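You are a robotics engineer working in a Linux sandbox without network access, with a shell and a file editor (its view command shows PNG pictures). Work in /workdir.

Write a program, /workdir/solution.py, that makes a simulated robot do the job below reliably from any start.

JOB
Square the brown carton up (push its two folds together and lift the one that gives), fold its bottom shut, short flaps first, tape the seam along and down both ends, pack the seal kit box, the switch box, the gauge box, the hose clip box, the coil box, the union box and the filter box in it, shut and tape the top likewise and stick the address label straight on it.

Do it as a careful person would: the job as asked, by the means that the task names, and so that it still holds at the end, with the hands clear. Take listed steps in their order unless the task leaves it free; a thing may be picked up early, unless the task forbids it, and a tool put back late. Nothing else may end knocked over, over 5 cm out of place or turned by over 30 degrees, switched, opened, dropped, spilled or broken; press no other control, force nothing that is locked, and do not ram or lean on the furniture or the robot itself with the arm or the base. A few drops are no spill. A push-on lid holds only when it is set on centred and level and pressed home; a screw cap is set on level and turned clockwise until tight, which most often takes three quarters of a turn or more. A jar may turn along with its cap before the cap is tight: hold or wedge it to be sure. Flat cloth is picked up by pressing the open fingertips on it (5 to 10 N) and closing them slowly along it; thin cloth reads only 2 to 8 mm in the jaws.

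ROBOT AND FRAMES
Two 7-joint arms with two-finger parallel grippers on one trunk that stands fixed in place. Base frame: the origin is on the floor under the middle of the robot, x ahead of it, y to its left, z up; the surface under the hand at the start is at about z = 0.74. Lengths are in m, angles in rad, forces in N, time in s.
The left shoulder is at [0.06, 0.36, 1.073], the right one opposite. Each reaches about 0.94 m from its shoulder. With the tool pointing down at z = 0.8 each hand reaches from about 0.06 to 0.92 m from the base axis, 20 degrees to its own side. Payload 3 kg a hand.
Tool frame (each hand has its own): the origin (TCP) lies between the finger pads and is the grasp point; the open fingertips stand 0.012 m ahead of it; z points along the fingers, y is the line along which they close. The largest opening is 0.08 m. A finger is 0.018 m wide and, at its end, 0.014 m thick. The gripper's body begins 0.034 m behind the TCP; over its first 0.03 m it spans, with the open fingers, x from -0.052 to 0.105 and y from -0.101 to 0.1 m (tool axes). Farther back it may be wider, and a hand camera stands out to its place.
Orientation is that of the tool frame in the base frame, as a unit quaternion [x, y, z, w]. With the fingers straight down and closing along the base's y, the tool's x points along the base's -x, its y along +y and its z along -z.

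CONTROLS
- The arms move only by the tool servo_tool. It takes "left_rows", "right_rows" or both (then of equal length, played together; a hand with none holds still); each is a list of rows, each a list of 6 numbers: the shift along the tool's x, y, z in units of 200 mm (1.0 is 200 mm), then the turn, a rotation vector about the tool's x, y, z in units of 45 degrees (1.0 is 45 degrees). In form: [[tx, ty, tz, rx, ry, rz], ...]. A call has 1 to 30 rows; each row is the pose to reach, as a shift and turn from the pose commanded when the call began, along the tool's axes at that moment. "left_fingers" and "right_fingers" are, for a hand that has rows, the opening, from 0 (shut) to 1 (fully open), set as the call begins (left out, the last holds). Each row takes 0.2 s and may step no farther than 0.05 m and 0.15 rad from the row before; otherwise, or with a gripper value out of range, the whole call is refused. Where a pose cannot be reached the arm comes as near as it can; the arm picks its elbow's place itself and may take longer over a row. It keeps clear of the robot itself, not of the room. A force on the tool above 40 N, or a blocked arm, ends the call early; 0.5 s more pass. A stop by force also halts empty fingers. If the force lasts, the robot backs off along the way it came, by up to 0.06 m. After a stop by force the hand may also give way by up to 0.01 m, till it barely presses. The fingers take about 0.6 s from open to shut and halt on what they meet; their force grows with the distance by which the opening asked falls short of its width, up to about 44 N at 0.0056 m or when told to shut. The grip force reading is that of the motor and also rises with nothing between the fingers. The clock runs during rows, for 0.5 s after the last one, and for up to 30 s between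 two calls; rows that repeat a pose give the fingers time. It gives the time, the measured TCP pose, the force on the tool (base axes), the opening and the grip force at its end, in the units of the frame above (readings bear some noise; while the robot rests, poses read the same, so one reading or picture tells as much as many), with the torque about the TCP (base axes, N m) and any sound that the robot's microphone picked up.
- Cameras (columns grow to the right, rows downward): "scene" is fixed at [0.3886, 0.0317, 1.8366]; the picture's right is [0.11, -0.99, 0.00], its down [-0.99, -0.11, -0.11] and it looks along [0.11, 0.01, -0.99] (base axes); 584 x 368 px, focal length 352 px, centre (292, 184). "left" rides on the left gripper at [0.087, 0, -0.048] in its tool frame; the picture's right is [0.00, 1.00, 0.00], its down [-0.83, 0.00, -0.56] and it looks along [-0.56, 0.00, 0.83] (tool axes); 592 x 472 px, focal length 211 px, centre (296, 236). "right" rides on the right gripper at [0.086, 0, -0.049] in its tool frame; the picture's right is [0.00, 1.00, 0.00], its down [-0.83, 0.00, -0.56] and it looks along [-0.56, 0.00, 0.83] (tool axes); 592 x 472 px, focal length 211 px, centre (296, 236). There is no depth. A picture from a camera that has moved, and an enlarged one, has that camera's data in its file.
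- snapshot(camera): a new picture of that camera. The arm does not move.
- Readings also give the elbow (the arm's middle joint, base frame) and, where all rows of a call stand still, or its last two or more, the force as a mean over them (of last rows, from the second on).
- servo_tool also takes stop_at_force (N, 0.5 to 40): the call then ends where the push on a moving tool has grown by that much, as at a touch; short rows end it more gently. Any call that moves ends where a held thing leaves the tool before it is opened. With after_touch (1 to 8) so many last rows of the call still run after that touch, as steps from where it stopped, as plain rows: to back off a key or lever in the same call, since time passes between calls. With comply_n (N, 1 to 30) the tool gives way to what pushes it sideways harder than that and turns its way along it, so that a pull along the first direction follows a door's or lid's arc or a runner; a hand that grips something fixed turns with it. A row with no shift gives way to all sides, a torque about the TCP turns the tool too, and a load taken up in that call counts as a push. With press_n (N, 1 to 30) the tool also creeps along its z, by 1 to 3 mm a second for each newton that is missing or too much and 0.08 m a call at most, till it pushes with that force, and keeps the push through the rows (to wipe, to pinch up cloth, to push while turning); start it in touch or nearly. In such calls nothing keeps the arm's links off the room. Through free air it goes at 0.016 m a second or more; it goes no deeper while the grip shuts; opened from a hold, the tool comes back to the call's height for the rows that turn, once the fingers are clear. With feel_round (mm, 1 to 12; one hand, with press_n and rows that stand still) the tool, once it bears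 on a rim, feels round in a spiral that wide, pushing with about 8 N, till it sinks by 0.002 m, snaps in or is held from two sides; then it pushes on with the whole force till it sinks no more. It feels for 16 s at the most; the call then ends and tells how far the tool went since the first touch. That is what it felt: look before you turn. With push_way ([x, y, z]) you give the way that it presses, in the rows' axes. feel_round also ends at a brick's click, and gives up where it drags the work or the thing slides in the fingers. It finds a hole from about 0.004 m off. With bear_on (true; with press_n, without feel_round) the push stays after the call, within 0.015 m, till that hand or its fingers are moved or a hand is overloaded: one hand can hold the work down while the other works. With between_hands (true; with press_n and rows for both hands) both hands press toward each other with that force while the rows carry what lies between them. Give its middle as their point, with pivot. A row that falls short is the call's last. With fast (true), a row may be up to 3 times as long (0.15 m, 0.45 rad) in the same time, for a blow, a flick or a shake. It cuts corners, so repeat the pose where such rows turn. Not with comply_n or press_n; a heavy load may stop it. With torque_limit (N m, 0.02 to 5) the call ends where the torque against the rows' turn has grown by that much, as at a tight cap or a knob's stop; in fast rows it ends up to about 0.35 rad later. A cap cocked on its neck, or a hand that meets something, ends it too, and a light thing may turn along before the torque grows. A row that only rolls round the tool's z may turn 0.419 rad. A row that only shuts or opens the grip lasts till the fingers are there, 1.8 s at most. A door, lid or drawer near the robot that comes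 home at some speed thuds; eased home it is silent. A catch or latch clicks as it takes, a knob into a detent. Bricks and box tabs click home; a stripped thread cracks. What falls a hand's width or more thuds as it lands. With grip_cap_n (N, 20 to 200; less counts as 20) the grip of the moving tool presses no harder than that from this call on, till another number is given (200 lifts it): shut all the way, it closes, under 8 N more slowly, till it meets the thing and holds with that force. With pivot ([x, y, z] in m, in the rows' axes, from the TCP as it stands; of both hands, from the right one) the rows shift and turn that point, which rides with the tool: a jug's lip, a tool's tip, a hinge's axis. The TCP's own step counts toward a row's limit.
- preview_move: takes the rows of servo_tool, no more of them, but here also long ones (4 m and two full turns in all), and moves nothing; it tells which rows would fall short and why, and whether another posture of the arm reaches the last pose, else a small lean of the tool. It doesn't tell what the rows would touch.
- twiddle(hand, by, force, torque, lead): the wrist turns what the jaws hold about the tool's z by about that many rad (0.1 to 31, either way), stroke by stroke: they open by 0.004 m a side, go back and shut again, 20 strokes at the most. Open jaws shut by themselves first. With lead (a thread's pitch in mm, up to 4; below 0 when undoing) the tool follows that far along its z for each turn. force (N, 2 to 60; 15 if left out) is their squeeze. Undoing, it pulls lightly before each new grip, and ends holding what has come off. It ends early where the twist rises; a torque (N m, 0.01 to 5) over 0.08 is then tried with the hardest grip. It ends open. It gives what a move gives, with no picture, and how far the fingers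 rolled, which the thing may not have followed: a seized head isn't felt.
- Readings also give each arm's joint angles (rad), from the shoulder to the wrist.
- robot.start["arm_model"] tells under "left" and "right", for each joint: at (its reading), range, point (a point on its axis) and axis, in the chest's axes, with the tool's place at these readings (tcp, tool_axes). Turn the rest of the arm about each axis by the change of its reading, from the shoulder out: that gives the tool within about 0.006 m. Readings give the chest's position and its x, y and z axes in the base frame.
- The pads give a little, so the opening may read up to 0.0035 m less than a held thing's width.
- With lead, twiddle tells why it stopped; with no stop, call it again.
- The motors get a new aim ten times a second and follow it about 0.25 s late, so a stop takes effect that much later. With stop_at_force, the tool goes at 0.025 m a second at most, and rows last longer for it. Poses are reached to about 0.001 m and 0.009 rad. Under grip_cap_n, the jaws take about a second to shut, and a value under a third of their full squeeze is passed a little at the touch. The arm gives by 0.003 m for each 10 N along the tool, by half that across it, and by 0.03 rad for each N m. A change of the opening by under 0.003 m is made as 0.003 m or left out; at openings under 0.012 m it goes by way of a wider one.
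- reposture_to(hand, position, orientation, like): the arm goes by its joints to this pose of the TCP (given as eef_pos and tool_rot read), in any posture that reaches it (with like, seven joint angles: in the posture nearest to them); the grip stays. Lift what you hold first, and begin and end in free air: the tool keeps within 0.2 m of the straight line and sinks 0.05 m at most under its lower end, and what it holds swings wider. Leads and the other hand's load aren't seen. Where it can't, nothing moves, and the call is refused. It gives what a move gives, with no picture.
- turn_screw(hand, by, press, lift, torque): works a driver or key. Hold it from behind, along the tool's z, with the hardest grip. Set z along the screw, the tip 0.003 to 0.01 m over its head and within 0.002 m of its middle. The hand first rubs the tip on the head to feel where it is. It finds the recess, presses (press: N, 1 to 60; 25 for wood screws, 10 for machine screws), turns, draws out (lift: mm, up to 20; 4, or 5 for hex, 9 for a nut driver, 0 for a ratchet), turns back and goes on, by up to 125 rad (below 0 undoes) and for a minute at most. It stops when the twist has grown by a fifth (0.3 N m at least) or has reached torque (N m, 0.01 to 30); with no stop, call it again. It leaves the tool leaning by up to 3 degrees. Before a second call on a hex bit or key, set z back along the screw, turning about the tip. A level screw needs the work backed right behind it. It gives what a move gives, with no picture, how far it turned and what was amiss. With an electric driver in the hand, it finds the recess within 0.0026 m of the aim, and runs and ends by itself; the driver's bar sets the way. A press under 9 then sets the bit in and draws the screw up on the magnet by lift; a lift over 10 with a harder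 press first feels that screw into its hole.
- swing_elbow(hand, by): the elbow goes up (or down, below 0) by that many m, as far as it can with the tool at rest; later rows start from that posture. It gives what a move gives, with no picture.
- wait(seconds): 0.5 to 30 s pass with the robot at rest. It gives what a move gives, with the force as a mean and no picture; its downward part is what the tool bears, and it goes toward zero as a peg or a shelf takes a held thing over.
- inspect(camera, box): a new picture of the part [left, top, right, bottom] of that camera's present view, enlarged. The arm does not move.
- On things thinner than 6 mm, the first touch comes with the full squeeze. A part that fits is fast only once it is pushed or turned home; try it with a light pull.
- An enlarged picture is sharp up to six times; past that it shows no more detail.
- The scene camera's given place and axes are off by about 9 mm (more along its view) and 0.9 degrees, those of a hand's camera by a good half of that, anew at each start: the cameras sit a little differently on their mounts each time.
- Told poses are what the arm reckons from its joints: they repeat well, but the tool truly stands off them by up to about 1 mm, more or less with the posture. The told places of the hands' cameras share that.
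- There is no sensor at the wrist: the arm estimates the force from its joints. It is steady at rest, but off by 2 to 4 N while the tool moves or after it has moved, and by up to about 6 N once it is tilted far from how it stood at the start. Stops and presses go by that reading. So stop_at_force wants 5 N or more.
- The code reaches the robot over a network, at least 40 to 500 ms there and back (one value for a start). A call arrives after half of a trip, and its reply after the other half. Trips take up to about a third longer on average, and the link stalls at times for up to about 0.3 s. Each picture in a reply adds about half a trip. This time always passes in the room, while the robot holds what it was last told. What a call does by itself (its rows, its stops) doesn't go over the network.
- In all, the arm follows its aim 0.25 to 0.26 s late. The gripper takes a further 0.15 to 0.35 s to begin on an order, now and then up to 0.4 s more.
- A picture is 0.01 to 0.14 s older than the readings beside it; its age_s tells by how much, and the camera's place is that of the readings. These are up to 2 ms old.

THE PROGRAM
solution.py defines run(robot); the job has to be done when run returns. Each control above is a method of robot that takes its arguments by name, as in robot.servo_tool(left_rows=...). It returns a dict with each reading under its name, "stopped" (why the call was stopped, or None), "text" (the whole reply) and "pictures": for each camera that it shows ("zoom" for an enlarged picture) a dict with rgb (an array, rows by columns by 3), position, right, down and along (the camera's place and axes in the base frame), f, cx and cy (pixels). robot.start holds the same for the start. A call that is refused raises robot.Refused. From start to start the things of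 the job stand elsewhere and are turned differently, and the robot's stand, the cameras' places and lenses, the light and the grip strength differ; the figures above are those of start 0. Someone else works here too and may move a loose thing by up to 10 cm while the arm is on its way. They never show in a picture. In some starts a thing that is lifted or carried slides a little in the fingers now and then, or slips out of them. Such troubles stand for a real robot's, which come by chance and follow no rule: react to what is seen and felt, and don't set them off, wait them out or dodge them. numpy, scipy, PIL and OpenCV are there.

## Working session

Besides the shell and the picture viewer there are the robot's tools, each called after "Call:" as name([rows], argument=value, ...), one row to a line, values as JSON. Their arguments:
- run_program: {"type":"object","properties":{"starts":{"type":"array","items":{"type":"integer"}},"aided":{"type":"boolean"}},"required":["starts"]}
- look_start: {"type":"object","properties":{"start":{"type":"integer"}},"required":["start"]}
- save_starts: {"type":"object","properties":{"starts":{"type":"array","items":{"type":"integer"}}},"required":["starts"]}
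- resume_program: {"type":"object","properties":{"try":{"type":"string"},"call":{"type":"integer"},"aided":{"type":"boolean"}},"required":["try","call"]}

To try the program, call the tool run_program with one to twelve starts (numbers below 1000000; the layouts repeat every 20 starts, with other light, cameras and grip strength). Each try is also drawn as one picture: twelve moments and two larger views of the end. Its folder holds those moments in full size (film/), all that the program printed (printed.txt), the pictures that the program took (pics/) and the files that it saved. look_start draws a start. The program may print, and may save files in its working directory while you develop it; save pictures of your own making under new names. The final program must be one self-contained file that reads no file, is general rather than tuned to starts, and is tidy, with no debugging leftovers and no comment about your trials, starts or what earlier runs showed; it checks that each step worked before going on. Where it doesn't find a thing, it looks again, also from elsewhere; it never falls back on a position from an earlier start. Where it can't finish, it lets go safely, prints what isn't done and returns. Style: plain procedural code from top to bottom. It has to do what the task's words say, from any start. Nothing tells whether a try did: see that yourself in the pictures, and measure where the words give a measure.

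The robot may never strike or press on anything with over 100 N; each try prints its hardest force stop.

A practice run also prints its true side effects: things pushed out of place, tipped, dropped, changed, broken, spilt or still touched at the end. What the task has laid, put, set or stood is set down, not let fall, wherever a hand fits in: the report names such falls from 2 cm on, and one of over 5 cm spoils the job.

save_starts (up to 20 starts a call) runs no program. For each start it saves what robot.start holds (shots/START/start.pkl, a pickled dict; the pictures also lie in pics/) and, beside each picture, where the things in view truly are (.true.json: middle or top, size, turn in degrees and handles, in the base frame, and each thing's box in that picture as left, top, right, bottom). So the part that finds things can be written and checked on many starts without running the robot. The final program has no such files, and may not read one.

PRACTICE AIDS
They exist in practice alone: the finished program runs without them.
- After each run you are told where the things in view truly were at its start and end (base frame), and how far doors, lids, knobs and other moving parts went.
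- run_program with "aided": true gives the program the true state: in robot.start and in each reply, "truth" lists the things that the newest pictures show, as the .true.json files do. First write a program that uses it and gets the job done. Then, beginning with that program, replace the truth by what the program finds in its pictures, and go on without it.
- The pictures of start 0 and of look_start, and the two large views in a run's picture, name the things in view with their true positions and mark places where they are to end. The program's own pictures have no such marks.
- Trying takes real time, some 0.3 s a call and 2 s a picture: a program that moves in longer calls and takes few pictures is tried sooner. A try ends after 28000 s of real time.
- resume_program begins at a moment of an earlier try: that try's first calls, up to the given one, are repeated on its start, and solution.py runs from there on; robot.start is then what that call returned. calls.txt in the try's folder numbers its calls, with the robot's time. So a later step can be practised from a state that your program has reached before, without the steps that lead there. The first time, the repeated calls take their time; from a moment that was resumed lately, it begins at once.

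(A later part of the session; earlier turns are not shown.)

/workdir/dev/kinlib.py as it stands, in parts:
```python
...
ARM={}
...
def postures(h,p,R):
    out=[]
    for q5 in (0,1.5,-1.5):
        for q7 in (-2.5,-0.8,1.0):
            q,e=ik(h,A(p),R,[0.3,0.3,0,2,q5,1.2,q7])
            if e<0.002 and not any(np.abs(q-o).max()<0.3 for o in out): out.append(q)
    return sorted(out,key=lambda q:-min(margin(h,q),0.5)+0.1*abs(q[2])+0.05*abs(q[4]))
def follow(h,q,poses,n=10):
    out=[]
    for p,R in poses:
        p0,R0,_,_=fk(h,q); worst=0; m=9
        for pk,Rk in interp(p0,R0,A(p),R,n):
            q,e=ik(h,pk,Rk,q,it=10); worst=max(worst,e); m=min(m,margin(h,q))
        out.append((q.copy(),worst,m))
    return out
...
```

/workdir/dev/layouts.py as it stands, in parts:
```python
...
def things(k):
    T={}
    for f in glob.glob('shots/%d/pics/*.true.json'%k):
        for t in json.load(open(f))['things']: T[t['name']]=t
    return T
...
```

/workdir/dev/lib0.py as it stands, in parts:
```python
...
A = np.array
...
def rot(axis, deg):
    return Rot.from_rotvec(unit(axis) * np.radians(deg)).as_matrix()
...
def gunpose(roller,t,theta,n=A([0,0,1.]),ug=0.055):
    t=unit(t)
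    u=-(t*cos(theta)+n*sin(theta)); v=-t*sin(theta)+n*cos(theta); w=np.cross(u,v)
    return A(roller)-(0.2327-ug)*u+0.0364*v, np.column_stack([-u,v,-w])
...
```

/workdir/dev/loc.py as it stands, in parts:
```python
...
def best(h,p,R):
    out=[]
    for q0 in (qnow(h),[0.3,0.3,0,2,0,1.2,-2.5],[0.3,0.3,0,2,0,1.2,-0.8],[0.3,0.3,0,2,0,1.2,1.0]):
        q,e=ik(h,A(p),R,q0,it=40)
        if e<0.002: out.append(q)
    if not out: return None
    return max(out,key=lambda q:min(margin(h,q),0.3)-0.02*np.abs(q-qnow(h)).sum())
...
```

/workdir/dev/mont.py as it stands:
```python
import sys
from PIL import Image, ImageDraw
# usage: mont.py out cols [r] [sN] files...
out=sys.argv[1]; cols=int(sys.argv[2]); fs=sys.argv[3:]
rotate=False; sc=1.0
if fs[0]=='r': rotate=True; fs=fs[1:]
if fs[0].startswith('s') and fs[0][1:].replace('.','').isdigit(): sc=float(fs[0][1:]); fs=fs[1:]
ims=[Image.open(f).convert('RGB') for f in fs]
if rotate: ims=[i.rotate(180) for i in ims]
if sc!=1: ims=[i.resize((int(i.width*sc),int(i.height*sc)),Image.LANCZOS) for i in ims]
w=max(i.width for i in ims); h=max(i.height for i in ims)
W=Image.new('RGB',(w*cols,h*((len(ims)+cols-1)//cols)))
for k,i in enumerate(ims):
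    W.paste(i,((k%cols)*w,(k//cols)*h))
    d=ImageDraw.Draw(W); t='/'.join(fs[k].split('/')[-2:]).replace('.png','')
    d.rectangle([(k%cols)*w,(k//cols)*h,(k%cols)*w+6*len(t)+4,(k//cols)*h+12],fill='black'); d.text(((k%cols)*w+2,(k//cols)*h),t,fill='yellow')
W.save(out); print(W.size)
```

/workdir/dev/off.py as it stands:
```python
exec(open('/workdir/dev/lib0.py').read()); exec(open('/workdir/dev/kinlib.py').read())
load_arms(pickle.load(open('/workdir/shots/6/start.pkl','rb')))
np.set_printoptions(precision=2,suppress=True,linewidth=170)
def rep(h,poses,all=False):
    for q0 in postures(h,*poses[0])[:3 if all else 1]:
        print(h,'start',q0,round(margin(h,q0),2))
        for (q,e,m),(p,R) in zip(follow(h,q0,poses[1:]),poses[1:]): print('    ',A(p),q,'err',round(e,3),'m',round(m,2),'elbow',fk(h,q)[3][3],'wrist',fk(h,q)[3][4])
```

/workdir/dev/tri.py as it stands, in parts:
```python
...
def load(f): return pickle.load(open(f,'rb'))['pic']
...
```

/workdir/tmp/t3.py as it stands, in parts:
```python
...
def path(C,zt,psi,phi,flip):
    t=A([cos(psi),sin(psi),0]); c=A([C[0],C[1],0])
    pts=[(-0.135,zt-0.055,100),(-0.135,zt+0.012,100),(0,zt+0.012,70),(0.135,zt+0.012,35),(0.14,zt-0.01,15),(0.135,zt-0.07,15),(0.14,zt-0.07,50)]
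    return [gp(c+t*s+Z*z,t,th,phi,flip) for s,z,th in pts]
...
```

Call:
run_program(starts=[6], aided=true)

```text
start 6: the program ran to its end; ended at 39 s after 42 calls; force stops 0; side effects: none; picture: runs/061_start6/film.png
truly, at the start (base frame, m): brown carton middle [0.56, -0.015, 0.742], turned -90.0 degrees; seal kit box middle [0.486, 0.382, 0.752], turned 154.0 degrees; brown carton inside top [0.515, -0.015, 0.828], turned -90.0 degrees; switch box middle [0.606, 0.164, 0.754], turned -69.0 degrees; gauge box middle [0.777, 0.327, 0.758], turned 170.0 degrees; hose clip box middle [0.631, 0.281, 0.755], turned 81.0 degrees; coil box middle [0.767, 0.029, 0.76], turned 60.0 degrees; union box middle [0.738, 0.112, 0.753], turned 97.0 degrees; filter box middle [0.439, 0.289, 0.759], turned 90.0 degrees; address label middle [0.79, -0.3, 0.815], turned -90.0 degrees; brown carton back top flap middle [0.654, -0.185, 0.752], turned to 0.0 degrees (shut 90.0, open 0.0); brown carton back wall middle [0.56, -0.185, 0.752], turned to 178.0 degrees (shut 90.0, open 0.0); brown carton back bottom flap middle [0.466, -0.185, 0.752], turned to 0.0 degrees (shut 90.0, open 0.0); label feeder middle [0.816, -0.3, 0.777], turned -90.0 degrees; blue tape gun middle [0.579, -0.453, 0.769], turned 5.0 degrees; brown carton front top flap middle [0.654, -0.015, 0.742], turned to 0.0 degrees (shut 90.0, open 0.0)
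truly, at the end (base frame, m): seal kit box middle [0.486, 0.382, 0.752], turned 154.0 degrees; brown carton inside top [0.487, -0.018, 0.828], turned -101.0 degrees; switch box middle [0.606, 0.164, 0.754], turned -69.0 degrees; gauge box middle [0.777, 0.327, 0.758], turned 170.0 degrees; hose clip box middle [0.631, 0.281, 0.755], turned 81.0 degrees; coil box middle [0.767, 0.029, 0.76], turned 60.0 degrees; union box middle [0.738, 0.112, 0.753], turned 97.0 degrees; filter box middle [0.439, 0.289, 0.759], turned 90.0 degrees; address label middle [0.491, -0.187, 0.754], turned -101.0 degrees; brown carton back wall middle [0.499, -0.193, 0.752], turned to 178.0 degrees (shut 90.0, open 0.0); brown carton back bottom flap middle [0.407, -0.175, 0.752], turned to 0.0 degrees (shut 90.0, open 0.0); brown carton front top flap middle [0.623, -0.044, 0.742], turned to 0.0 degrees (shut 90.0, open 0.0); brown carton back top flap middle [0.591, -0.211, 0.752], turned to 0.0 degrees (shut 90.0, open 0.0); brown carton left top flap middle [0.626, -0.009, 0.749], turned to 0.0 degrees (shut 90.0, open 0.0); brown carton front bottom flap middle [0.439, -0.008, 0.742], turned to 0.0 degrees (shut 90.0, open 0.0); brown carton left wall middle [0.538, 0.008, 0.749], turned to 2.0 degrees (shut 90.0, open 0.0)
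truly, parts that move: brown carton back top flap turns from 90 (shut) to 0 (open) degrees: 0 at the start, 0 to 0 on the way, 0 at the end; brown carton back wall turns from 90 (shut) to 0 (open) degrees: 178 at the start, 178 to 178 on the way, 178 at the end; brown carton back bottom flap turns from 90 (shut) to 0 (open) degrees: 0 at the start, 0 to 0 on the way, 0 at the end; brown carton front top flap turns from 90 (shut) to 0 (open) degrees: 0 at the start, 0 to 0 on the way, 0 at the end; brown carton left top flap turns from 90 (shut) to 0 (open) degrees: 0 at the start, 0 to 0 on the way, 0 at the end; brown carton left wall turns from 90 (shut) to 0 (open) degrees: 2 at the start, 2 to 2 on the way, 2 at the end; brown carton front bottom flap turns from 90 (shut) to 0 (open) degrees: 0 at the start, 0 to 0 on the way, 0 at the end
943023  2.52992985  1.08250521  0.10740025
 -1.93668931] 7.421040290657083e-14
3over t=22.6  [0.5429, -0.1797, 0.9337] F [0.3, 1.3, 1.6] T [-0.21, 0.23, -0.04] w 0.0003 g 44.7 
     [1.834, 0.407, -1.262, 2.543, 1.007, 0.072, -1.88]
    {'name': 'address label', 'centre': [0.569, -0.179, 0.88], 'size': [0.076, 0.114, 0.0], 'yaw': -89.0, 'tilt': 65, 'foot_top_z': [0.828, 0.932]}
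4touch t=24.7  [0.5352, -0.1797, 0.8398] F [0.8, 2.3, 2.5] T [-0.33, 0.3, -0.15] w 0.0003 g 44.4 
     [1.396, 0.585, -0.764, 2.325, 1.939, 0.028, -2.705]
    {'name': 'address label', 'centre': [0.573, -0.179, 0.796], 'size': [0.076, 0.114, 0.0], 'yaw': -90.0, 'tilt': 49, 'foot_top_z': [0.753, 0.839]}
4touch2 t=27.1  [0.5198, -0.1799, 0.8183] F [-0.8, 3.2, 4.2] T [-0.41, 0.28, -0.18] w 0.0003 g 44.4 
     [1.478, 0.67, -0.82, 2.332, 2.1, 0.094, -2.789]
    {'name': 'address label', 'centre': [0.564, -0.18, 0.785], 'size': [0.076, 0.114, 0.0], 'yaw': -90.0, 'tilt': 34, 'foot_top_z': [0.753, 0.818]}
5laid t=29.4  [0.5127, -0.1803, 0.7871] F [-1.1, 1.7, 8.0] T [-0.22, 0.25, -0.13] w 0.0003 g 44.2 
     [1.508, 0.787, -0.829, 2.314, 2.244, 0.171, -2.852]
    {'name': 'address label', 'centre': [0.561, -0.181, 0.769], 'size': [0.076, 0.114, 0.0], 'yaw': -90.0, 'tilt': 1, 'foot_top_z': [0.752, 0.786]}
6open t=32.4  [0.5126, -0.1802, 0.7871] F [0.2, 3.3, 2.6] T [-0.36, 0.34, -0.14] w 0.0302 g 0.0 
     [1.511, 0.789, -0.833, 2.314, 2.248, 0.173, -2.852]
    {'name': 'address label', 'centre': [0.553, -0.181, 0.766], 'size': [0.076, 0.114, 0.0], 'yaw': -90.0, 'tilt': 0, 'foot_top_z': [0.753, 0.779]}
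7back t=34.3  [0.497, -0.1802, 0.7801] F [0.9, 2.3, 4.3] T [-0.23, 0.5, -0.16] w 0.0302 g 0.1 
     [1.564, 0.81, -0.848, 2.344, 2.311, 0.194, -2.871]
    {'name': 'address label', 'centre': [0.54, -0.183, 0.762], 'size': [0.076, 0.114, 0.0], 'yaw': -92.0, 'tilt': 0, 'foot_top_z': [0.753, 0.772]}
8away t=36.7  [0.4723, -0.1797, 0.8142] F [1.6, 4.1, -0.3] T [-0.46, 0.25, -0.24] w 0.0302 g 0.0 
     [1.649, 0.667, -0.897, 2.433, 2.264, 0.113, -2.868]
    {'name': 'address label', 'centre': [0.491, -0.187, 0.754], 'size': [0.076, 0.114, 0.0], 'yaw': -101.0, 'tilt': 0, 'foot_top_z': [0.753, 0.754]}
9away t=38.2  [0.4724, -0.1796, 0.8844] F [-0.6, 2.0, 2.6] T [-0.36, 0.18, -0.11] w 0.0302 g 0.0 
     [1.525, 0.318, -0.792, 2.475, 2.028, -0.155, -2.831]
    {'name': 'address label', 'centre': [0.491, -0.187, 0.754], 'size': [0.076, 0.114, 0.0], 'yaw': -101.0, 'tilt': 0, 'foot_top_z': [0.753, 0.754]}
```

```bash
cd /workdir; d=$(ls -d runs/*|tail -1); cat $d/printed.txt | sed "s/'size'.*'yaw/yaw/" | cut -c1-150; python3 dev/mont.py /tmp/m.png 4 r s0.6 $(find $d -name 'z_*.png'|sort)
```

```text
[ 1.27377126  1.01285646 -1.16343049  2.02880502  2.2885135   0.43798394
 -2.99760055] 6.176578310640072e-16
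1at t=11.6  [0.7465, -0.3002, 0.8328] F [-0.2, 3.1, 3.0] T [-0.39, 0.35, -0.29] w 0.0501 g 0.1 
     [1.162, 1.237, -1.082, 1.864, 2.445, 0.473, -2.991]
    {'name': 'address label', 'centre': [0.79, -0.3, 0.815], yaw': -90.0, 'tilt': 0, 'foot_top_z': [0.814, 0.816]}
2shut t=15.5  [0.747, -0.3001, 0.8414] F [2.2, 4.9, 3.8] T [-0.63, 0.25, -0.64] w 0.0003 g 44.3 
     [1.168, 1.223, -1.089, 1.869, 2.421, 0.468, -2.981]
    {'name': 'address label', 'centre': [0.802, -0.299, 0.827], yaw': -90.0, 'tilt': 0, 'foot_top_z': [0.815, 0.839]}
2up t=19.3  [0.747, -0.2997, 0.9402] F [-2.1, 4.8, 1.0] T [-0.38, 0.05, -0.41] w 0.0003 g 44.7 
     [1.223, 1.002, -1.173, 1.944, 2.122, 0.426, -2.862]
    {'name': 'address label', 'centre': [0.787, -0.299, 0.896], yaw': -89.0, 'tilt': 50, 'foot_top_z': [0.854, 0.939]}
[ 1.85317603  0.4401522  -1.27943023  2.52992985  1.08250521  0.10740025
 -1.93668931] 7.421040290657083e-14
3over t=22.6  [0.5429, -0.1797, 0.9337] F [0.3, 1.3, 1.6] T [-0.21, 0.23, -0.04] w 0.0003 g 44.7 
     [1.834, 0.407, -1.262, 2.543, 1.007, 0.072, -1.88]
    {'name': 'address label', 'centre': [0.569, -0.179, 0.88], yaw': -89.0, 'tilt': 65, 'foot_top_z': [0.828, 0.932]}
4touch t=24.7  [0.5352, -0.1797, 0.8398] F [0.8, 2.3, 2.5] T [-0.33, 0.3, -0.15] w 0.0003 g 44.4 
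     [1.396, 0.585, -0.764, 2.325, 1.939, 0.028, -2.705]
    {'name': 'address label', 'centre': [0.573, -0.179, 0.796], yaw': -90.0, 'tilt': 49, 'foot_top_z': [0.753, 0.839]}
4touch2 t=27.1  [0.5198, -0.1799, 0.8183] F [-0.8, 3.2, 4.2] T [-0.41, 0.28, -0.18] w 0.0003 g 44.4 
     [1.478, 0.67, -0.82, 2.332, 2.1, 0.094, -2.789]
    {'name': 'address label', 'centre': [0.564, -0.18, 0.785], yaw': -90.0, 'tilt': 34, 'foot_top_z': [0.753, 0.818]}
5laid t=29.4  [0.5127, -0.1803, 0.7871] F [-1.1, 1.7, 8.0] T [-0.22, 0.25, -0.13] w 0.0003 g 44.2 
     [1.508, 0.787, -0.829, 2.314, 2.244, 0.171, -2.852]
    {'name': 'address label', 'centre': [0.561, -0.181, 0.769], yaw': -90.0, 'tilt': 1, 'foot_top_z': [0.752, 0.786]}
6open t=32.4  [0.5126, -0.1802, 0.7871] F [0.2, 3.3, 2.6] T [-0.36, 0.34, -0.14] w 0.0302 g 0.0 
     [1.511, 0.789, -0.833, 2.314, 2.248, 0.173, -2.852]
    {'name': 'address label', 'centre': [0.553, -0.181, 0.766], yaw': -90.0, 'tilt': 0, 'foot_top_z': [0.753, 0.779]}
7back t=34.3  [0.497, -0.1802, 0.7801] F [0.9, 2.3, 4.3] T [-0.23, 0.5, -0.16] w 0.0302 g 0.1 
     [1.564, 0.81, -0.848, 2.344, 2.311, 0.194, -2.871]
    {'name': 'address label', 'centre': [0.54, -0.183, 0.762], yaw': -92.0, 'tilt': 0, 'foot_top_z': [0.753, 0.772]}
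8away t=36.7  [0.4723, -0.1797, 0.8142] F [1.6, 4.1, -0.3] T [-0.46, 0.25, -0.24] w 0.0302 g 0.0 
     [1.649, 0.667, -0.897, 2.433, 2.264, 0.113, -2.868]
    {'name': 'address label', 'centre': [0.491, -0.187, 0.754], yaw': -101.0, 'tilt': 0, 'foot_top_z': [0.753, 0.754]}
9away t=38.2  [0.4724, -0.1796, 0.8844] F [-0.6, 2.0, 2.6] T [-0.36, 0.18, -0.11] w 0.0302 g 0.0 
     [1.525, 0.318, -0.792, 2.475, 2.028, -0.155, -2.831]
    {'name': 'address label', 'centre': [0.491, -0.187, 0.754], yaw': -101.0, 'tilt': 0, 'foot_top_z': [0.753, 0.754]}
(1420, 849)
```

View /tmp/m.png

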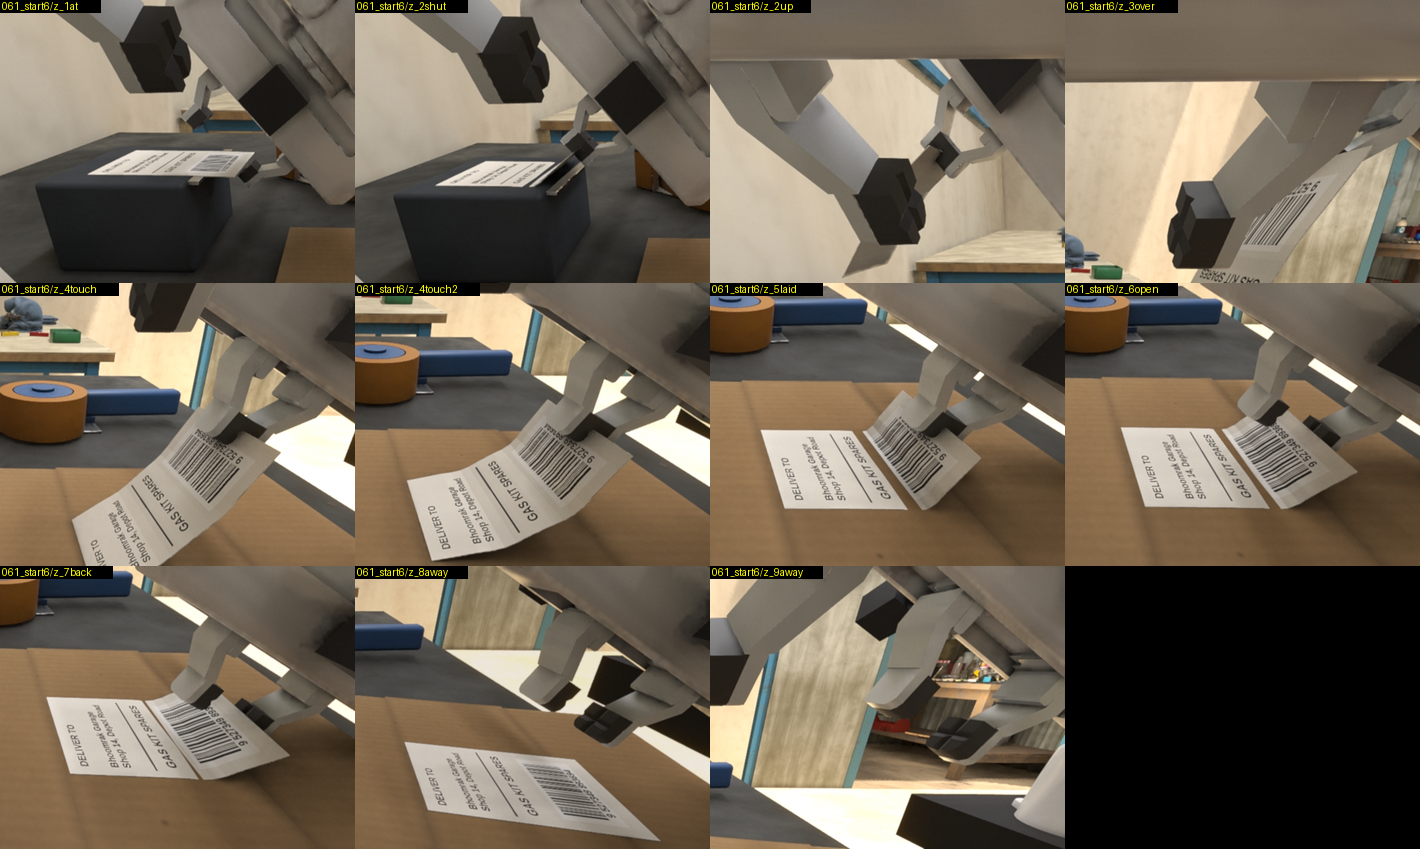

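```bash
cd /workdir
python3 dev/layouts.py
```

```text
0 ([0.652, -0.065], -94.0) [('addre', [0.816, -0.339], -92.0)] 7 []
1 ([0.503, -0.036], -105.0) [('addre', [0.707, -0.284], -75.0)] 7 []
2 ([0.61, -0.165], -90.0) [('addre', [0.84, -0.45], -90.0), ('blue ', [0.629, -0.603], 5.0)] 7 []
3 ([0.5, -0.174], -75.0) [('addre', [0.778, -0.44], -74.0)] 7 []
4 ([0.5, -0.016], -95.0) [('addre', [0.875, -0.305], -85.0)] 7 []
5 ([0.46, -0.065], -90.0) [('addre', [0.69, -0.35], -90.0)] 7 ['leaflet']
6 ([0.56, -0.015], -90.0) [('addre', [0.79, -0.3], -90.0), ('blue ', [0.579, -0.453], 5.0)] 7 []
7 ([0.61, 0.035], -90.0) [('addre', [0.84, -0.25], -90.0), ('blue ', [0.629, -0.403], 5.0)] 7 []
8 ([0.537, -0.027], -102.0) [('addre', [0.751, -0.283], -82.0)] 7 []
9 ([0.557, -0.121], -101.0) [('addre', [0.821, -0.4], -115.0)] 7 []
10 ([0.399, -0.126], -70.0) [('addre', [0.798, -0.362], -125.0)] 7 ['leaflet']
11 ([0.37, -0.113], -87.0) [('addre', [0.737, -0.365], -82.0)] 7 []
12 ([0.673, -0.098], -83.0) [('addre', [0.909, -0.309], -98.0)] 7 []
13 ([0.492, -0.05], -104.0) [('addre', [0.69, -0.3], -90.0)] 7 ['leaflet']
14 ([0.553, 0.011], -91.0) [('addre', [0.914, -0.21], -103.0), ('blue ', [0.579, -0.403], 5.0)] 7 []
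15 ([0.56, -0.115], -90.0) [('addre', [0.79, -0.4], -90.0)] 7 []
16 ([0.52, -0.071], -90.0) [('addre', [0.745, -0.258], -104.0)] 7 []
17 ([0.61, 0.035], -90.0) [('addre', [0.84, -0.25], -90.0), ('blue ', [0.629, -0.403], 5.0)] 7 []
18 ([0.5, -0.057], -96.0) [('addre', [0.781, -0.317], -102.0)] 7 []
19 ([0.56, -0.115], -90.0) [('addre', [0.79, -0.4], -90.0)] 7 []
```

View /tmp/m.png

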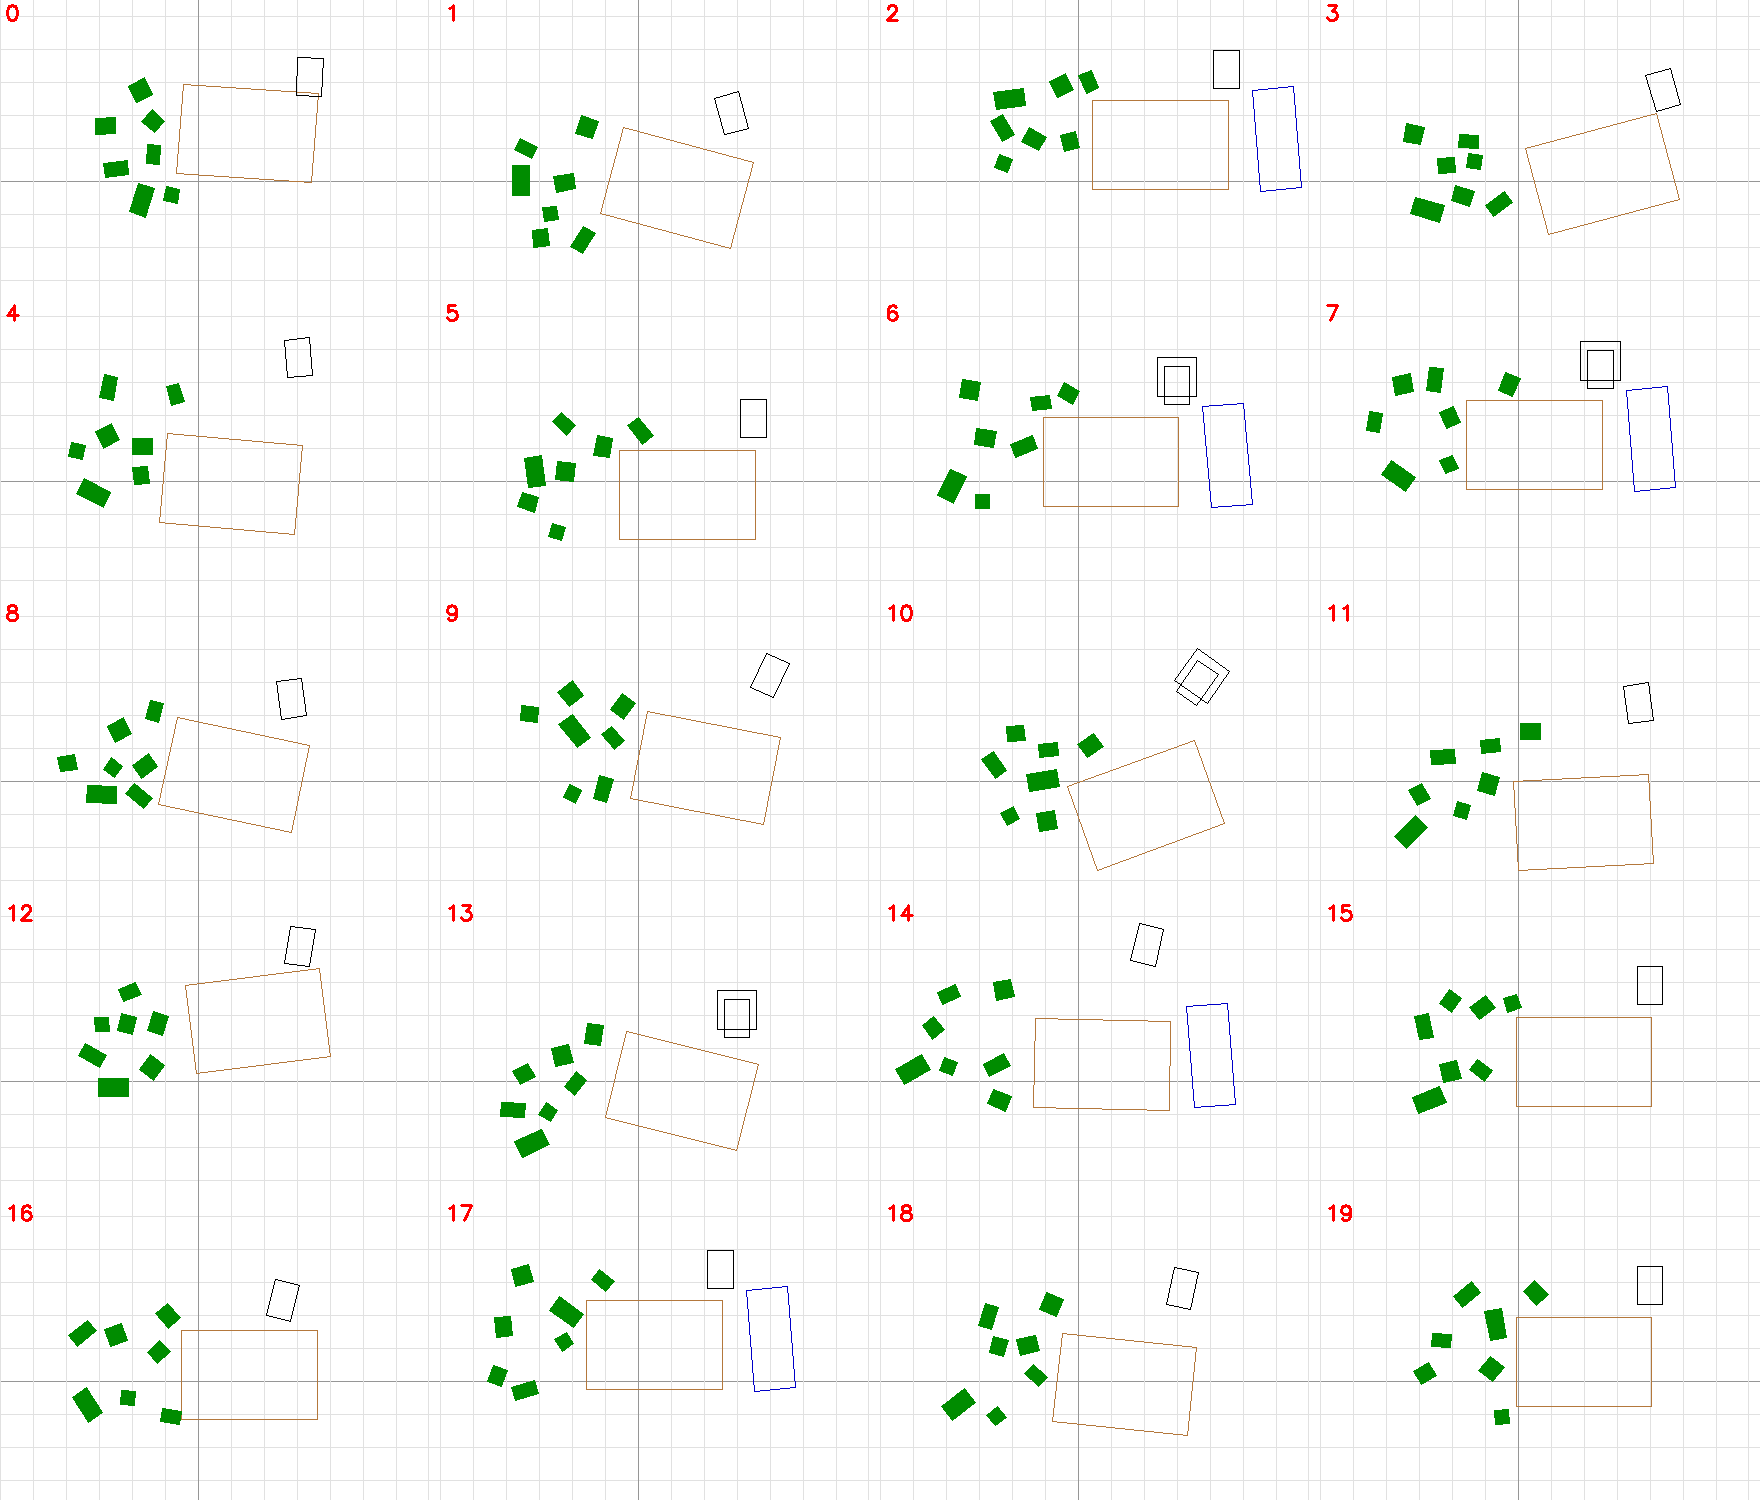

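```bash
cd /workdir; python3 - <<'E'
import pickle,glob,json
import sys; sys.path.insert(0,'dev')
from layouts import things
seen={}
for k in (6,7,2,17,14,5,13,15,19):
    for n,t in things(k).items():
        if n not in seen: seen[n]=(k,t)
for n,(k,t) in seen.items():
    if 'box' in n: continue
    print(k,{a:b for a,b in t.items() if a!='box'})
s=pickle.load(open('shots/6/start.pkl','rb'))
print(s.keys()); print({k:(v if k!='rgb' else v.shape) for k,v in s['pictures']['left'].items()})
E
cat runs/061_start6/calls.txt | head -12; ls runs/061_start6/pics | head -30
```

```text
6 {'name': 'brown carton', 'centre': [0.56, -0.015, 0.742], 'size': [0.24, 0.101, 0.004], 'yaw': -90.0, 'tilt': 0, 'foot_top_z': [0.74, 0.743]}
6 {'name': 'brown carton inside', 'top': [0.515, -0.015, 0.828], 'size': [0.228, 0.158], 'yaw': -90.0}
6 {'name': 'address label', 'centre': [0.79, -0.3, 0.815], 'size': [0.076, 0.114, 0.0], 'yaw': -90.0, 'tilt': 0, 'foot_top_z': [0.814, 0.816]}
6 {'name': 'brown carton back top flap', 'centre': [0.654, -0.185, 0.752], 'handles': [[0.689, -0.185, 0.752]], 'moves': 'turns', 'axis': [0.0, 1.0, 0.0], 'pivot': [0.611, -0.185, 0.752], 'now': 0.0, 'shut_open': [90.0, 0.0]}
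6 {'name': 'brown carton back wall', 'centre': [0.56, -0.185, 0.752], 'moves': 'turns', 'axis': [-1.0, 0.0, 0.0], 'pivot': [0.56, -0.305, 0.75], 'now': 178.0, 'shut_open': [90.0, 0.0]}
6 {'name': 'brown carton back bottom flap', 'centre': [0.466, -0.185, 0.752], 'handles': [[0.431, -0.224, 0.752]], 'moves': 'turns', 'axis': [0.0, -1.0, 0.0], 'pivot': [0.509, -0.185, 0.752], 'now': 0.0, 'shut_open': [90.0, 0.0]}
6 {'name': 'label feeder', 'centre': [0.816, -0.3, 0.777], 'size': [0.12, 0.118, 0.075], 'yaw': -90.0, 'tilt': 0, 'foot_top_z': [0.74, 0.815]}
6 {'name': 'blue tape gun', 'centre': [0.579, -0.453, 0.769], 'size': [0.307, 0.125, 0.058], 'yaw': 5.0, 'tilt': 0, 'foot_top_z': [0.74, 0.798], 'handles': [[0.487, -0.478, 0.769]]}
6 {'name': 'brown carton front top flap', 'centre': [0.654, -0.015, 0.742], 'handles': [[0.689, -0.015, 0.742]], 'moves': 'turns', 'axis': [0.0, -1.0, 0.0], 'pivot': [0.611, -0.015, 0.742], 'now': 0.0, 'shut_open': [90.0, 0.0]}
7 {'name': 'brown carton left bottom flap', 'centre': [0.52, 0.07, 0.749], 'handles': [[0.485, 0.043, 0.75]], 'moves': 'turns', 'axis': [0.0, -1.0, 0.03], 'pivot': [0.563, 0.07, 0.749], 'now': 0.0, 'shut_open': [90.0, 0.0]}
2 {'name': 'brown carton right bottom flap', 'centre': [0.52, -0.37, 0.745], 'handles': [[0.485, -0.343, 0.744]], 'moves': 'turns', 'axis': [0.0, 1.0, -0.03], 'pivot': [0.563, -0.37, 0.745], 'now': -0.0, 'shut_open': [90.0, 0.0]}
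2 {'name': 'brown carton front bottom flap', 'centre': [0.516, -0.165, 0.742], 'handles': [[0.481, -0.126, 0.742]], 'moves': 'turns', 'axis': [0.0, 1.0, 0.0], 'pivot': [0.559, -0.165, 0.742], 'now': 0.0, 'shut_open': [90.0, 0.0]}
14 {'name': 'brown carton left top flap', 'centre': [0.644, 0.045, 0.749], 'handles': [[0.678, 0.045, 0.749]], 'moves': 'turns', 'axis': [0.01, 1.0, -0.03], 'pivot': [0.6, 0.045, 0.749], 'now': 0.0, 'shut_open': [90.0, 0.0]}
5 {'name': 'brown carton right top flap', 'centre': [0.55, -0.27, 0.745], 'handles': [[0.585, -0.27, 0.745]], 'moves': 'turns', 'axis': [0.0, -1.0, 0.03], 'pivot': [0.507, -0.27, 0.745], 'now': -0.0, 'shut_open': [90.0, 0.0]}
5 {'name': 'leaflet', 'centre': [0.819, -0.01, 0.873], 'size': [0.42, 0.193, 0.265], 'yaw': -90.0, 'tilt': 0, 'foot_top_z': [0.74, 1.005]}
15 {'name': 'brown carton left wall', 'centre': [0.56, -0.08, 0.749], 'moves': 'turns', 'axis': [-1.0, 0.0, 0.0], 'pivot': [0.56, -0.165, 0.75], 'now': 2.0, 'shut_open': [90.0, 0.0]}
19 {'name': 'brown carton right wall', 'centre': [0.56, -0.32, 0.745], 'moves': 'turns', 'axis': [-1.0, 0.0, 0.0], 'pivot': [0.56, -0.235, 0.743], 'now': 2.0, 'shut_open': [90.0, 0.0]}
dict_keys(['stopped', 'text', 't', 'left_eef_pos', 'left_tool_rot', 'left_ft_force', 'left_wrist_torque', 'left_gripper_width', 'left_grasp_force', 'left_joint angles', 'left_elbow', 'right_eef_pos', 'right_tool_rot', 'right_ft_force', 'right_wrist_torque', 'right_gripper_width', 'right_grasp_force', 'right_joint angles', 'right_elbow', 'chest position', 'chest axes', 'pictures', 'arm_model'])
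{'position': array([0.4637, 0.3776, 1.0538]), 'right': array([ 1.8e-03,  1.0e+00, -9.0e-04]), 'down': array([ 0.8265, -0.001 ,  0.5629]), 'along': array([ 0.5629, -0.0017, -0.8265]), 'f': 211.2, 'cx': 296.0, 'cy': 236.0, 'age_s': 0.021, 'rgb': (472, 592, 3)}
1 5.1 s reposture_to
2 8.1 s reposture_to
3 8.2 s snapshot
4 8.4 s inspect
5 10.1 s servo_tool
6 11.6 s servo_tool
7 11.7 s snapshot
8 11.9 s inspect
9 13.3 s servo_tool
10 14.7 s servo_tool
11 15.5 s servo_tool
12 15.6 s snapshot
000_left.json
000_left.png
000_right.json
000_right.png
000_scene.json
000_scene.png
004_left.json
004_left.png
005_zoom.json
005_zoom.png
009_left.json
009_left.png
010_zoom.json
010_zoom.png
015_left.json
015_left.png
016_zoom.json
016_zoom.png
019_left.json
019_left.png
020_zoom.json
020_zoom.png
023_left.json
023_left.png
024_zoom.json
024_zoom.png
026_left.json
026_left.png
027_zoom.json
027_zoom.png
```

```bash
cd /workdir; for r in 023 024 025 030 031 042 050 053 054 055; do echo == $r; tail -n 32 runs/${r}_start15/solution.py | sed -n '/def run/,$p'; done 2>/dev/null | cut -c1-220
```

```text
== 023
def run(robot):
    begin(robot); load_arms(robot.start)
    c=truth()['brown carton']
    square(c['centre'],c['yaw'],(0.55,-0.12))
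    snap('scene','c0'); cs(); tprint('carton')
    stand((0.55,-0.12),(0.55,-0.12))
    snap('scene','c2'); cs(); tprint('carton')
== 024
def run(robot):
    begin(robot); load_arms(robot.start)
    stand((0.55,-0.12),(0.55,-0.12))
    snap('scene','c2'); cs()
== 025
def run(robot):
    begin(robot); load_arms(robot.start)
    C=(0.55,-0.12); zh=0.923
    move({h:shortpose(C,zh,sg,0,0.06,0.05) for h,sg in(('left',1),('right',-1))},{'left':0,'right':0}); snap('scene'); cs('pre')
    L=lambda a,b,n:np.linspace(a,b,n+1)[1:]
    shorts(C,zh,[0],0.01)
    for a,b in[(-8,20),(20,45),(45,70),(70,90)]:
        shorts(C,zh,L(a,b,5)); cs(b)
    snap('scene','d0')
    for a,b in[(90,60),(60,10)]:
        shorts(C,zh,L(a,b,8)); cs(b)
    shorts(C,zh,L(10,90,12)); cs(90)
    note(robot.wait(seconds=30)); cs('held')
    for a,b in[(90,60),(60,10)]:
        shorts(C,zh,L(a,b,8)); cs(b)
    for a,b in[(10,90),(90,110),(110,125),(125,135)]:
        shorts(C,zh,L(a,b,10 if b==90 else 4)); cs(b)
    snap('scene','d1')
    for a,b in[(135,100),(100,40)]:
        shorts(C,zh,L(a,b,10)); cs(b)
    shorts(C,zh,L(40,135,15)); cs(135)
    note(robot.wait(seconds=30)); cs('held')
    for a,b in[(135,100),(100,40)]:
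        shorts(C,zh,L(a,b,10)); cs(b)
    note(robot.wait(seconds=30)); cs('rest')
== 030
def run(robot):
    begin(robot); load_arms(robot.start)
    go('right',[0.55,-0.40,1.1])
    C=(0.558,-0.12); R=fx([0,0,-1],[0,-1,0])
    P=lambda zb:(A([C[0],C[1]+0.0265,zb-0.034]),R)
    jump('left',*P(1.1)); go('left',w=0); snap('left','g0'); 
    go('left',*P(1.03),step=0.02); snap('scene'); cs('1.03')
    for zb in (1.0,0.97,0.945,0.93,0.92,0.91,0.90,0.89,0.88):
        r=go('left',*P(zb),step=0.004); cs(zb)
        if r['stopped'] or r['left_ft_force'][2]>33: break
    note(robot.wait(seconds=15)); cs('held')
    go('left',*P(0.94),step=0.002); cs('up')
    go('left',*P(1.1),step=0.02); snap('left','g1'); cs('free')
== 031
def run(robot):
    begin(robot); load_arms(robot.start)
    drag((0.557,-0.12),(0.60,-0.125),1.005)
    snap('scene'); C=cpose(); print(C); zh=0.9265
    fold_longs(C,zh)
    pick_gun([0.487,-0.578,0.769],5)
    P=lambda dz:(A([C[0]-0.07,C[1],zh+0.0035+0.012+dz]),DOWN)
    go('left',*P(0.1),w=0.08); snap('left','a0')
    for dz in (0.04,0.02,0.005,0,-0.004):
        go('left',*P(dz),step=0.005); cs(dz)
    snap('left','a1')
== 042
def run(robot):
    begin(robot); load_arms(robot.start)
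    setc((0.557,-0.12),0)
    turn_to('left',1,1.005,(0.53,-0.14),30); measure()
    fold_longs(0.9265); measure()
    pick_gun([0.487,-0.578,0.769],5)
    tape(0.930)
    go('left',S['cmd']['left'][0]+[0,0.15,0.1])
    go('right',S['cmd']['right'][0]+[0.15,-0.15,0.0])
    put_gun([0.487,-0.578,0.769],5)
    peek('right',W([-0.26,-0.05,1.05],DOWN)[0],W([-0.12,0,0.89],DOWN)[0],'a0',90)
    peek('left',W([0.22,0.1,1.03],DOWN)[0],W([0.12,0,0.89],DOWN)[0],'a1',90)
== 050
def run(robot):
    begin(robot); load_arms(robot.start)
    setc((0.534,-0.144),31); measure()
    flip((0.53,-0.16)); measure()
    turn_to('left',1,0.92,(0.53,-0.14),90); measure()
== 053
def run(robot):
    begin(robot); load_arms(robot.start)
    setc((0.531,-0.16),0); measure()
    travel('right',[0.45,-0.45,1.1],DOWN)
    at=[(0.443,0.269,-68),(0.666,0.285,-169),(0.53,0.206,104),(0.724,0.108,-52),(0.743,0.205,144),(0.534,0.112,-128),(0.737,0.017,18)]
    for k,(b,a) in enumerate(zip(BOXES,at)):
        while not pack(b,a[:2],a[2]):
            travel('left',[a[0]-0.05,a[1],1.02],DOWN,0.08); t=where(b[0]); print('again',t); a=(*t['centre'][:2],t['yaw'])
        go('left',*W([0.05,0,1.05],DOWN)) if 0 else 0
        snap('left','k%d'%k); measure()
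    tprint('box')
== 054
def run(robot):
    begin(robot); load_arms(robot.start)
    setc((0.528,-0.16),0); measure()
    travel('left',[0.5,0.2,1.1],DOWN)
    turn_to('right',-1,0.928,(0.55,-0.12),-90); K['yaw']=90; 
    go('right',[0.5,-0.35,1.1]); measure()
    shorts(0.839,118,15); measure()
    turn_to('left',1,0.928,(0.53,-0.14),30); measure()
== 055
def run(robot):
    begin(robot); load_arms(robot.start)
    setc((0.55,-0.119),90); park('right'); park('left')
    turn_to('left',1,0.928,(0.53,-0.14),30); measure()
    top_longs(0.8425); measure()
```

```bash
cd /workdir; cat > /tmp/a.py <<'E'
exec(open('/workdir/dev/off.py').read())
Z=A([0,0,1.])
r=0.0115;E=0.135
def path(C,yaw,zt):
    Q=rot(Z,yaw); out=[]
    n1=12 if zt>0.9 else 24
    for x,z,th in [(E+0.03,zt+0.06,92),(E+0.015,zt-0.055,92),(E-0.008,zt-0.055,92),(E,zt+0.02,92),(0.11,zt+r,95),(0.025,zt+r,100),(-0.04,zt+r,70),(-0.116,zt+r,45),(-E-0.014,zt+r,30),(-E-0.014,zt-0.014,12),(-E,zt-0.04,12),(-E,zt-0.072,n1),(-E,zt-0.072,52),(-E-0.04,zt+0.05,70)]:
        p,R=gunpose([x,0,z],[-1,0,0],th); out.append((A([C[0],C[1],0])+Q@p,Q@R))
    return out
for zt in (0.93,0.846):
  for yaw in (10,20,30):
    s=''
    for C in ((0.48,-0.22),(0.48,-0.12),(0.48,-0.03),(0.535,-0.22),(0.535,-0.12),(0.535,-0.03)):
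        P=path(C,yaw,zt); best=None
        for q0 in postures('right',*P[0])[:3]:
            o=follow('right',q0,P[1:],4); m=min(x[2] for x in o); e=max(x[1] for x in o); q4=min(x[0][3] for x in o)
            k=int(np.argmin([x[2] for x in o])); q=o[k][0]; j=int(np.argmin(np.minimum(q-ARM['right'][1][:,0],ARM['right'][1][:,1]-q)))
            if best is None or m-10*e>best[0]: best=(m-10*e,m,e,q4,k+1,j+1,q0)
        s+=' | m%.2f e%.3f q4 %.2f @%d j%d'%best[1:6] if best else ' | none'
    print(zt,yaw,s,best and best[6])
E
time python3 /tmp/a.py
```

```text
0.93 10  | m0.00 e0.080 q4 1.72 @8 j4 | m0.00 e0.336 q4 1.82 @1 j2 | m0.00 e0.189 q4 1.75 @1 j2 | m0.01 e0.000 q4 1.46 @9 j4 | m0.00 e0.066 q4 1.55 @1 j2 | m0.00 e0.082 q4 1.38 @8 j4 [0.18 0.69 0.07 1.26 1.55 1.49 1.23]
0.93 20  | m0.10 e0.000 q4 1.59 @9 j4 | m0.00 e0.059 q4 1.57 @8 j4 | m0.00 e0.098 q4 1.56 @1 j2 | m0.23 e0.000 q4 1.30 @9 j4 | m0.07 e0.000 q4 1.27 @9 j4 | m0.03 e0.000 q4 1.16 @9 j4 [0.23 0.86 0.07 0.99 1.5  1.63 1.33]
0.93 30  | m0.31 e0.000 q4 1.47 @9 j4 | m0.13 e0.000 q4 1.42 @9 j4 | m0.05 e0.000 q4 1.29 @9 j4 | m0.45 e0.000 q4 1.13 @9 j4 | m0.29 e0.000 q4 1.06 @9 j4 | m0.21 e0.000 q4 0.86 @9 j4 [0.27 1.2  0.11 0.43 1.45 1.77 1.55]
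0.846 10  | m0.00 e0.040 q4 1.69 @8 j4 | m0.00 e0.178 q4 1.68 @7 j4 | m0.00 e0.138 q4 1.61 @8 j4 | m0.08 e0.000 q4 1.43 @9 j4 | m0.00 e0.018 q4 1.42 @8 j4 | m0.01 e0.000 q4 1.34 @8 j4 [0.18 0.78 0.08 1.3  1.55 1.49 1.1 ]
0.846 20  | m0.14 e0.000 q4 1.56 @9 j4 | m0.00 e0.005 q4 1.53 @8 j4 | m0.00 e0.030 q4 1.44 @8 j4 | m0.28 e0.000 q4 1.26 @9 j4 | m0.15 e0.000 q4 1.23 @9 j4 | m0.12 e0.000 q4 1.10 @9 j4 [0.23 0.94 0.07 1.04 1.49 1.62 1.2 ]
0.846 30  | m0.34 e0.000 q4 1.43 @9 j4 | m0.19 e0.000 q4 1.38 @9 j4 | m0.13 e0.000 q4 1.24 @9 j4 | m0.48 e0.000 q4 1.08 @9 j4 | m0.34 e0.000 q4 1.00 @9 j4 | m0.29 e0.000 q4 0.77 @9 j4 [0.27 1.19 0.08 0.63 1.45 1.77 1.36]
real	0m12.076s
user	0m12.128s
sys	0m0.055s
```

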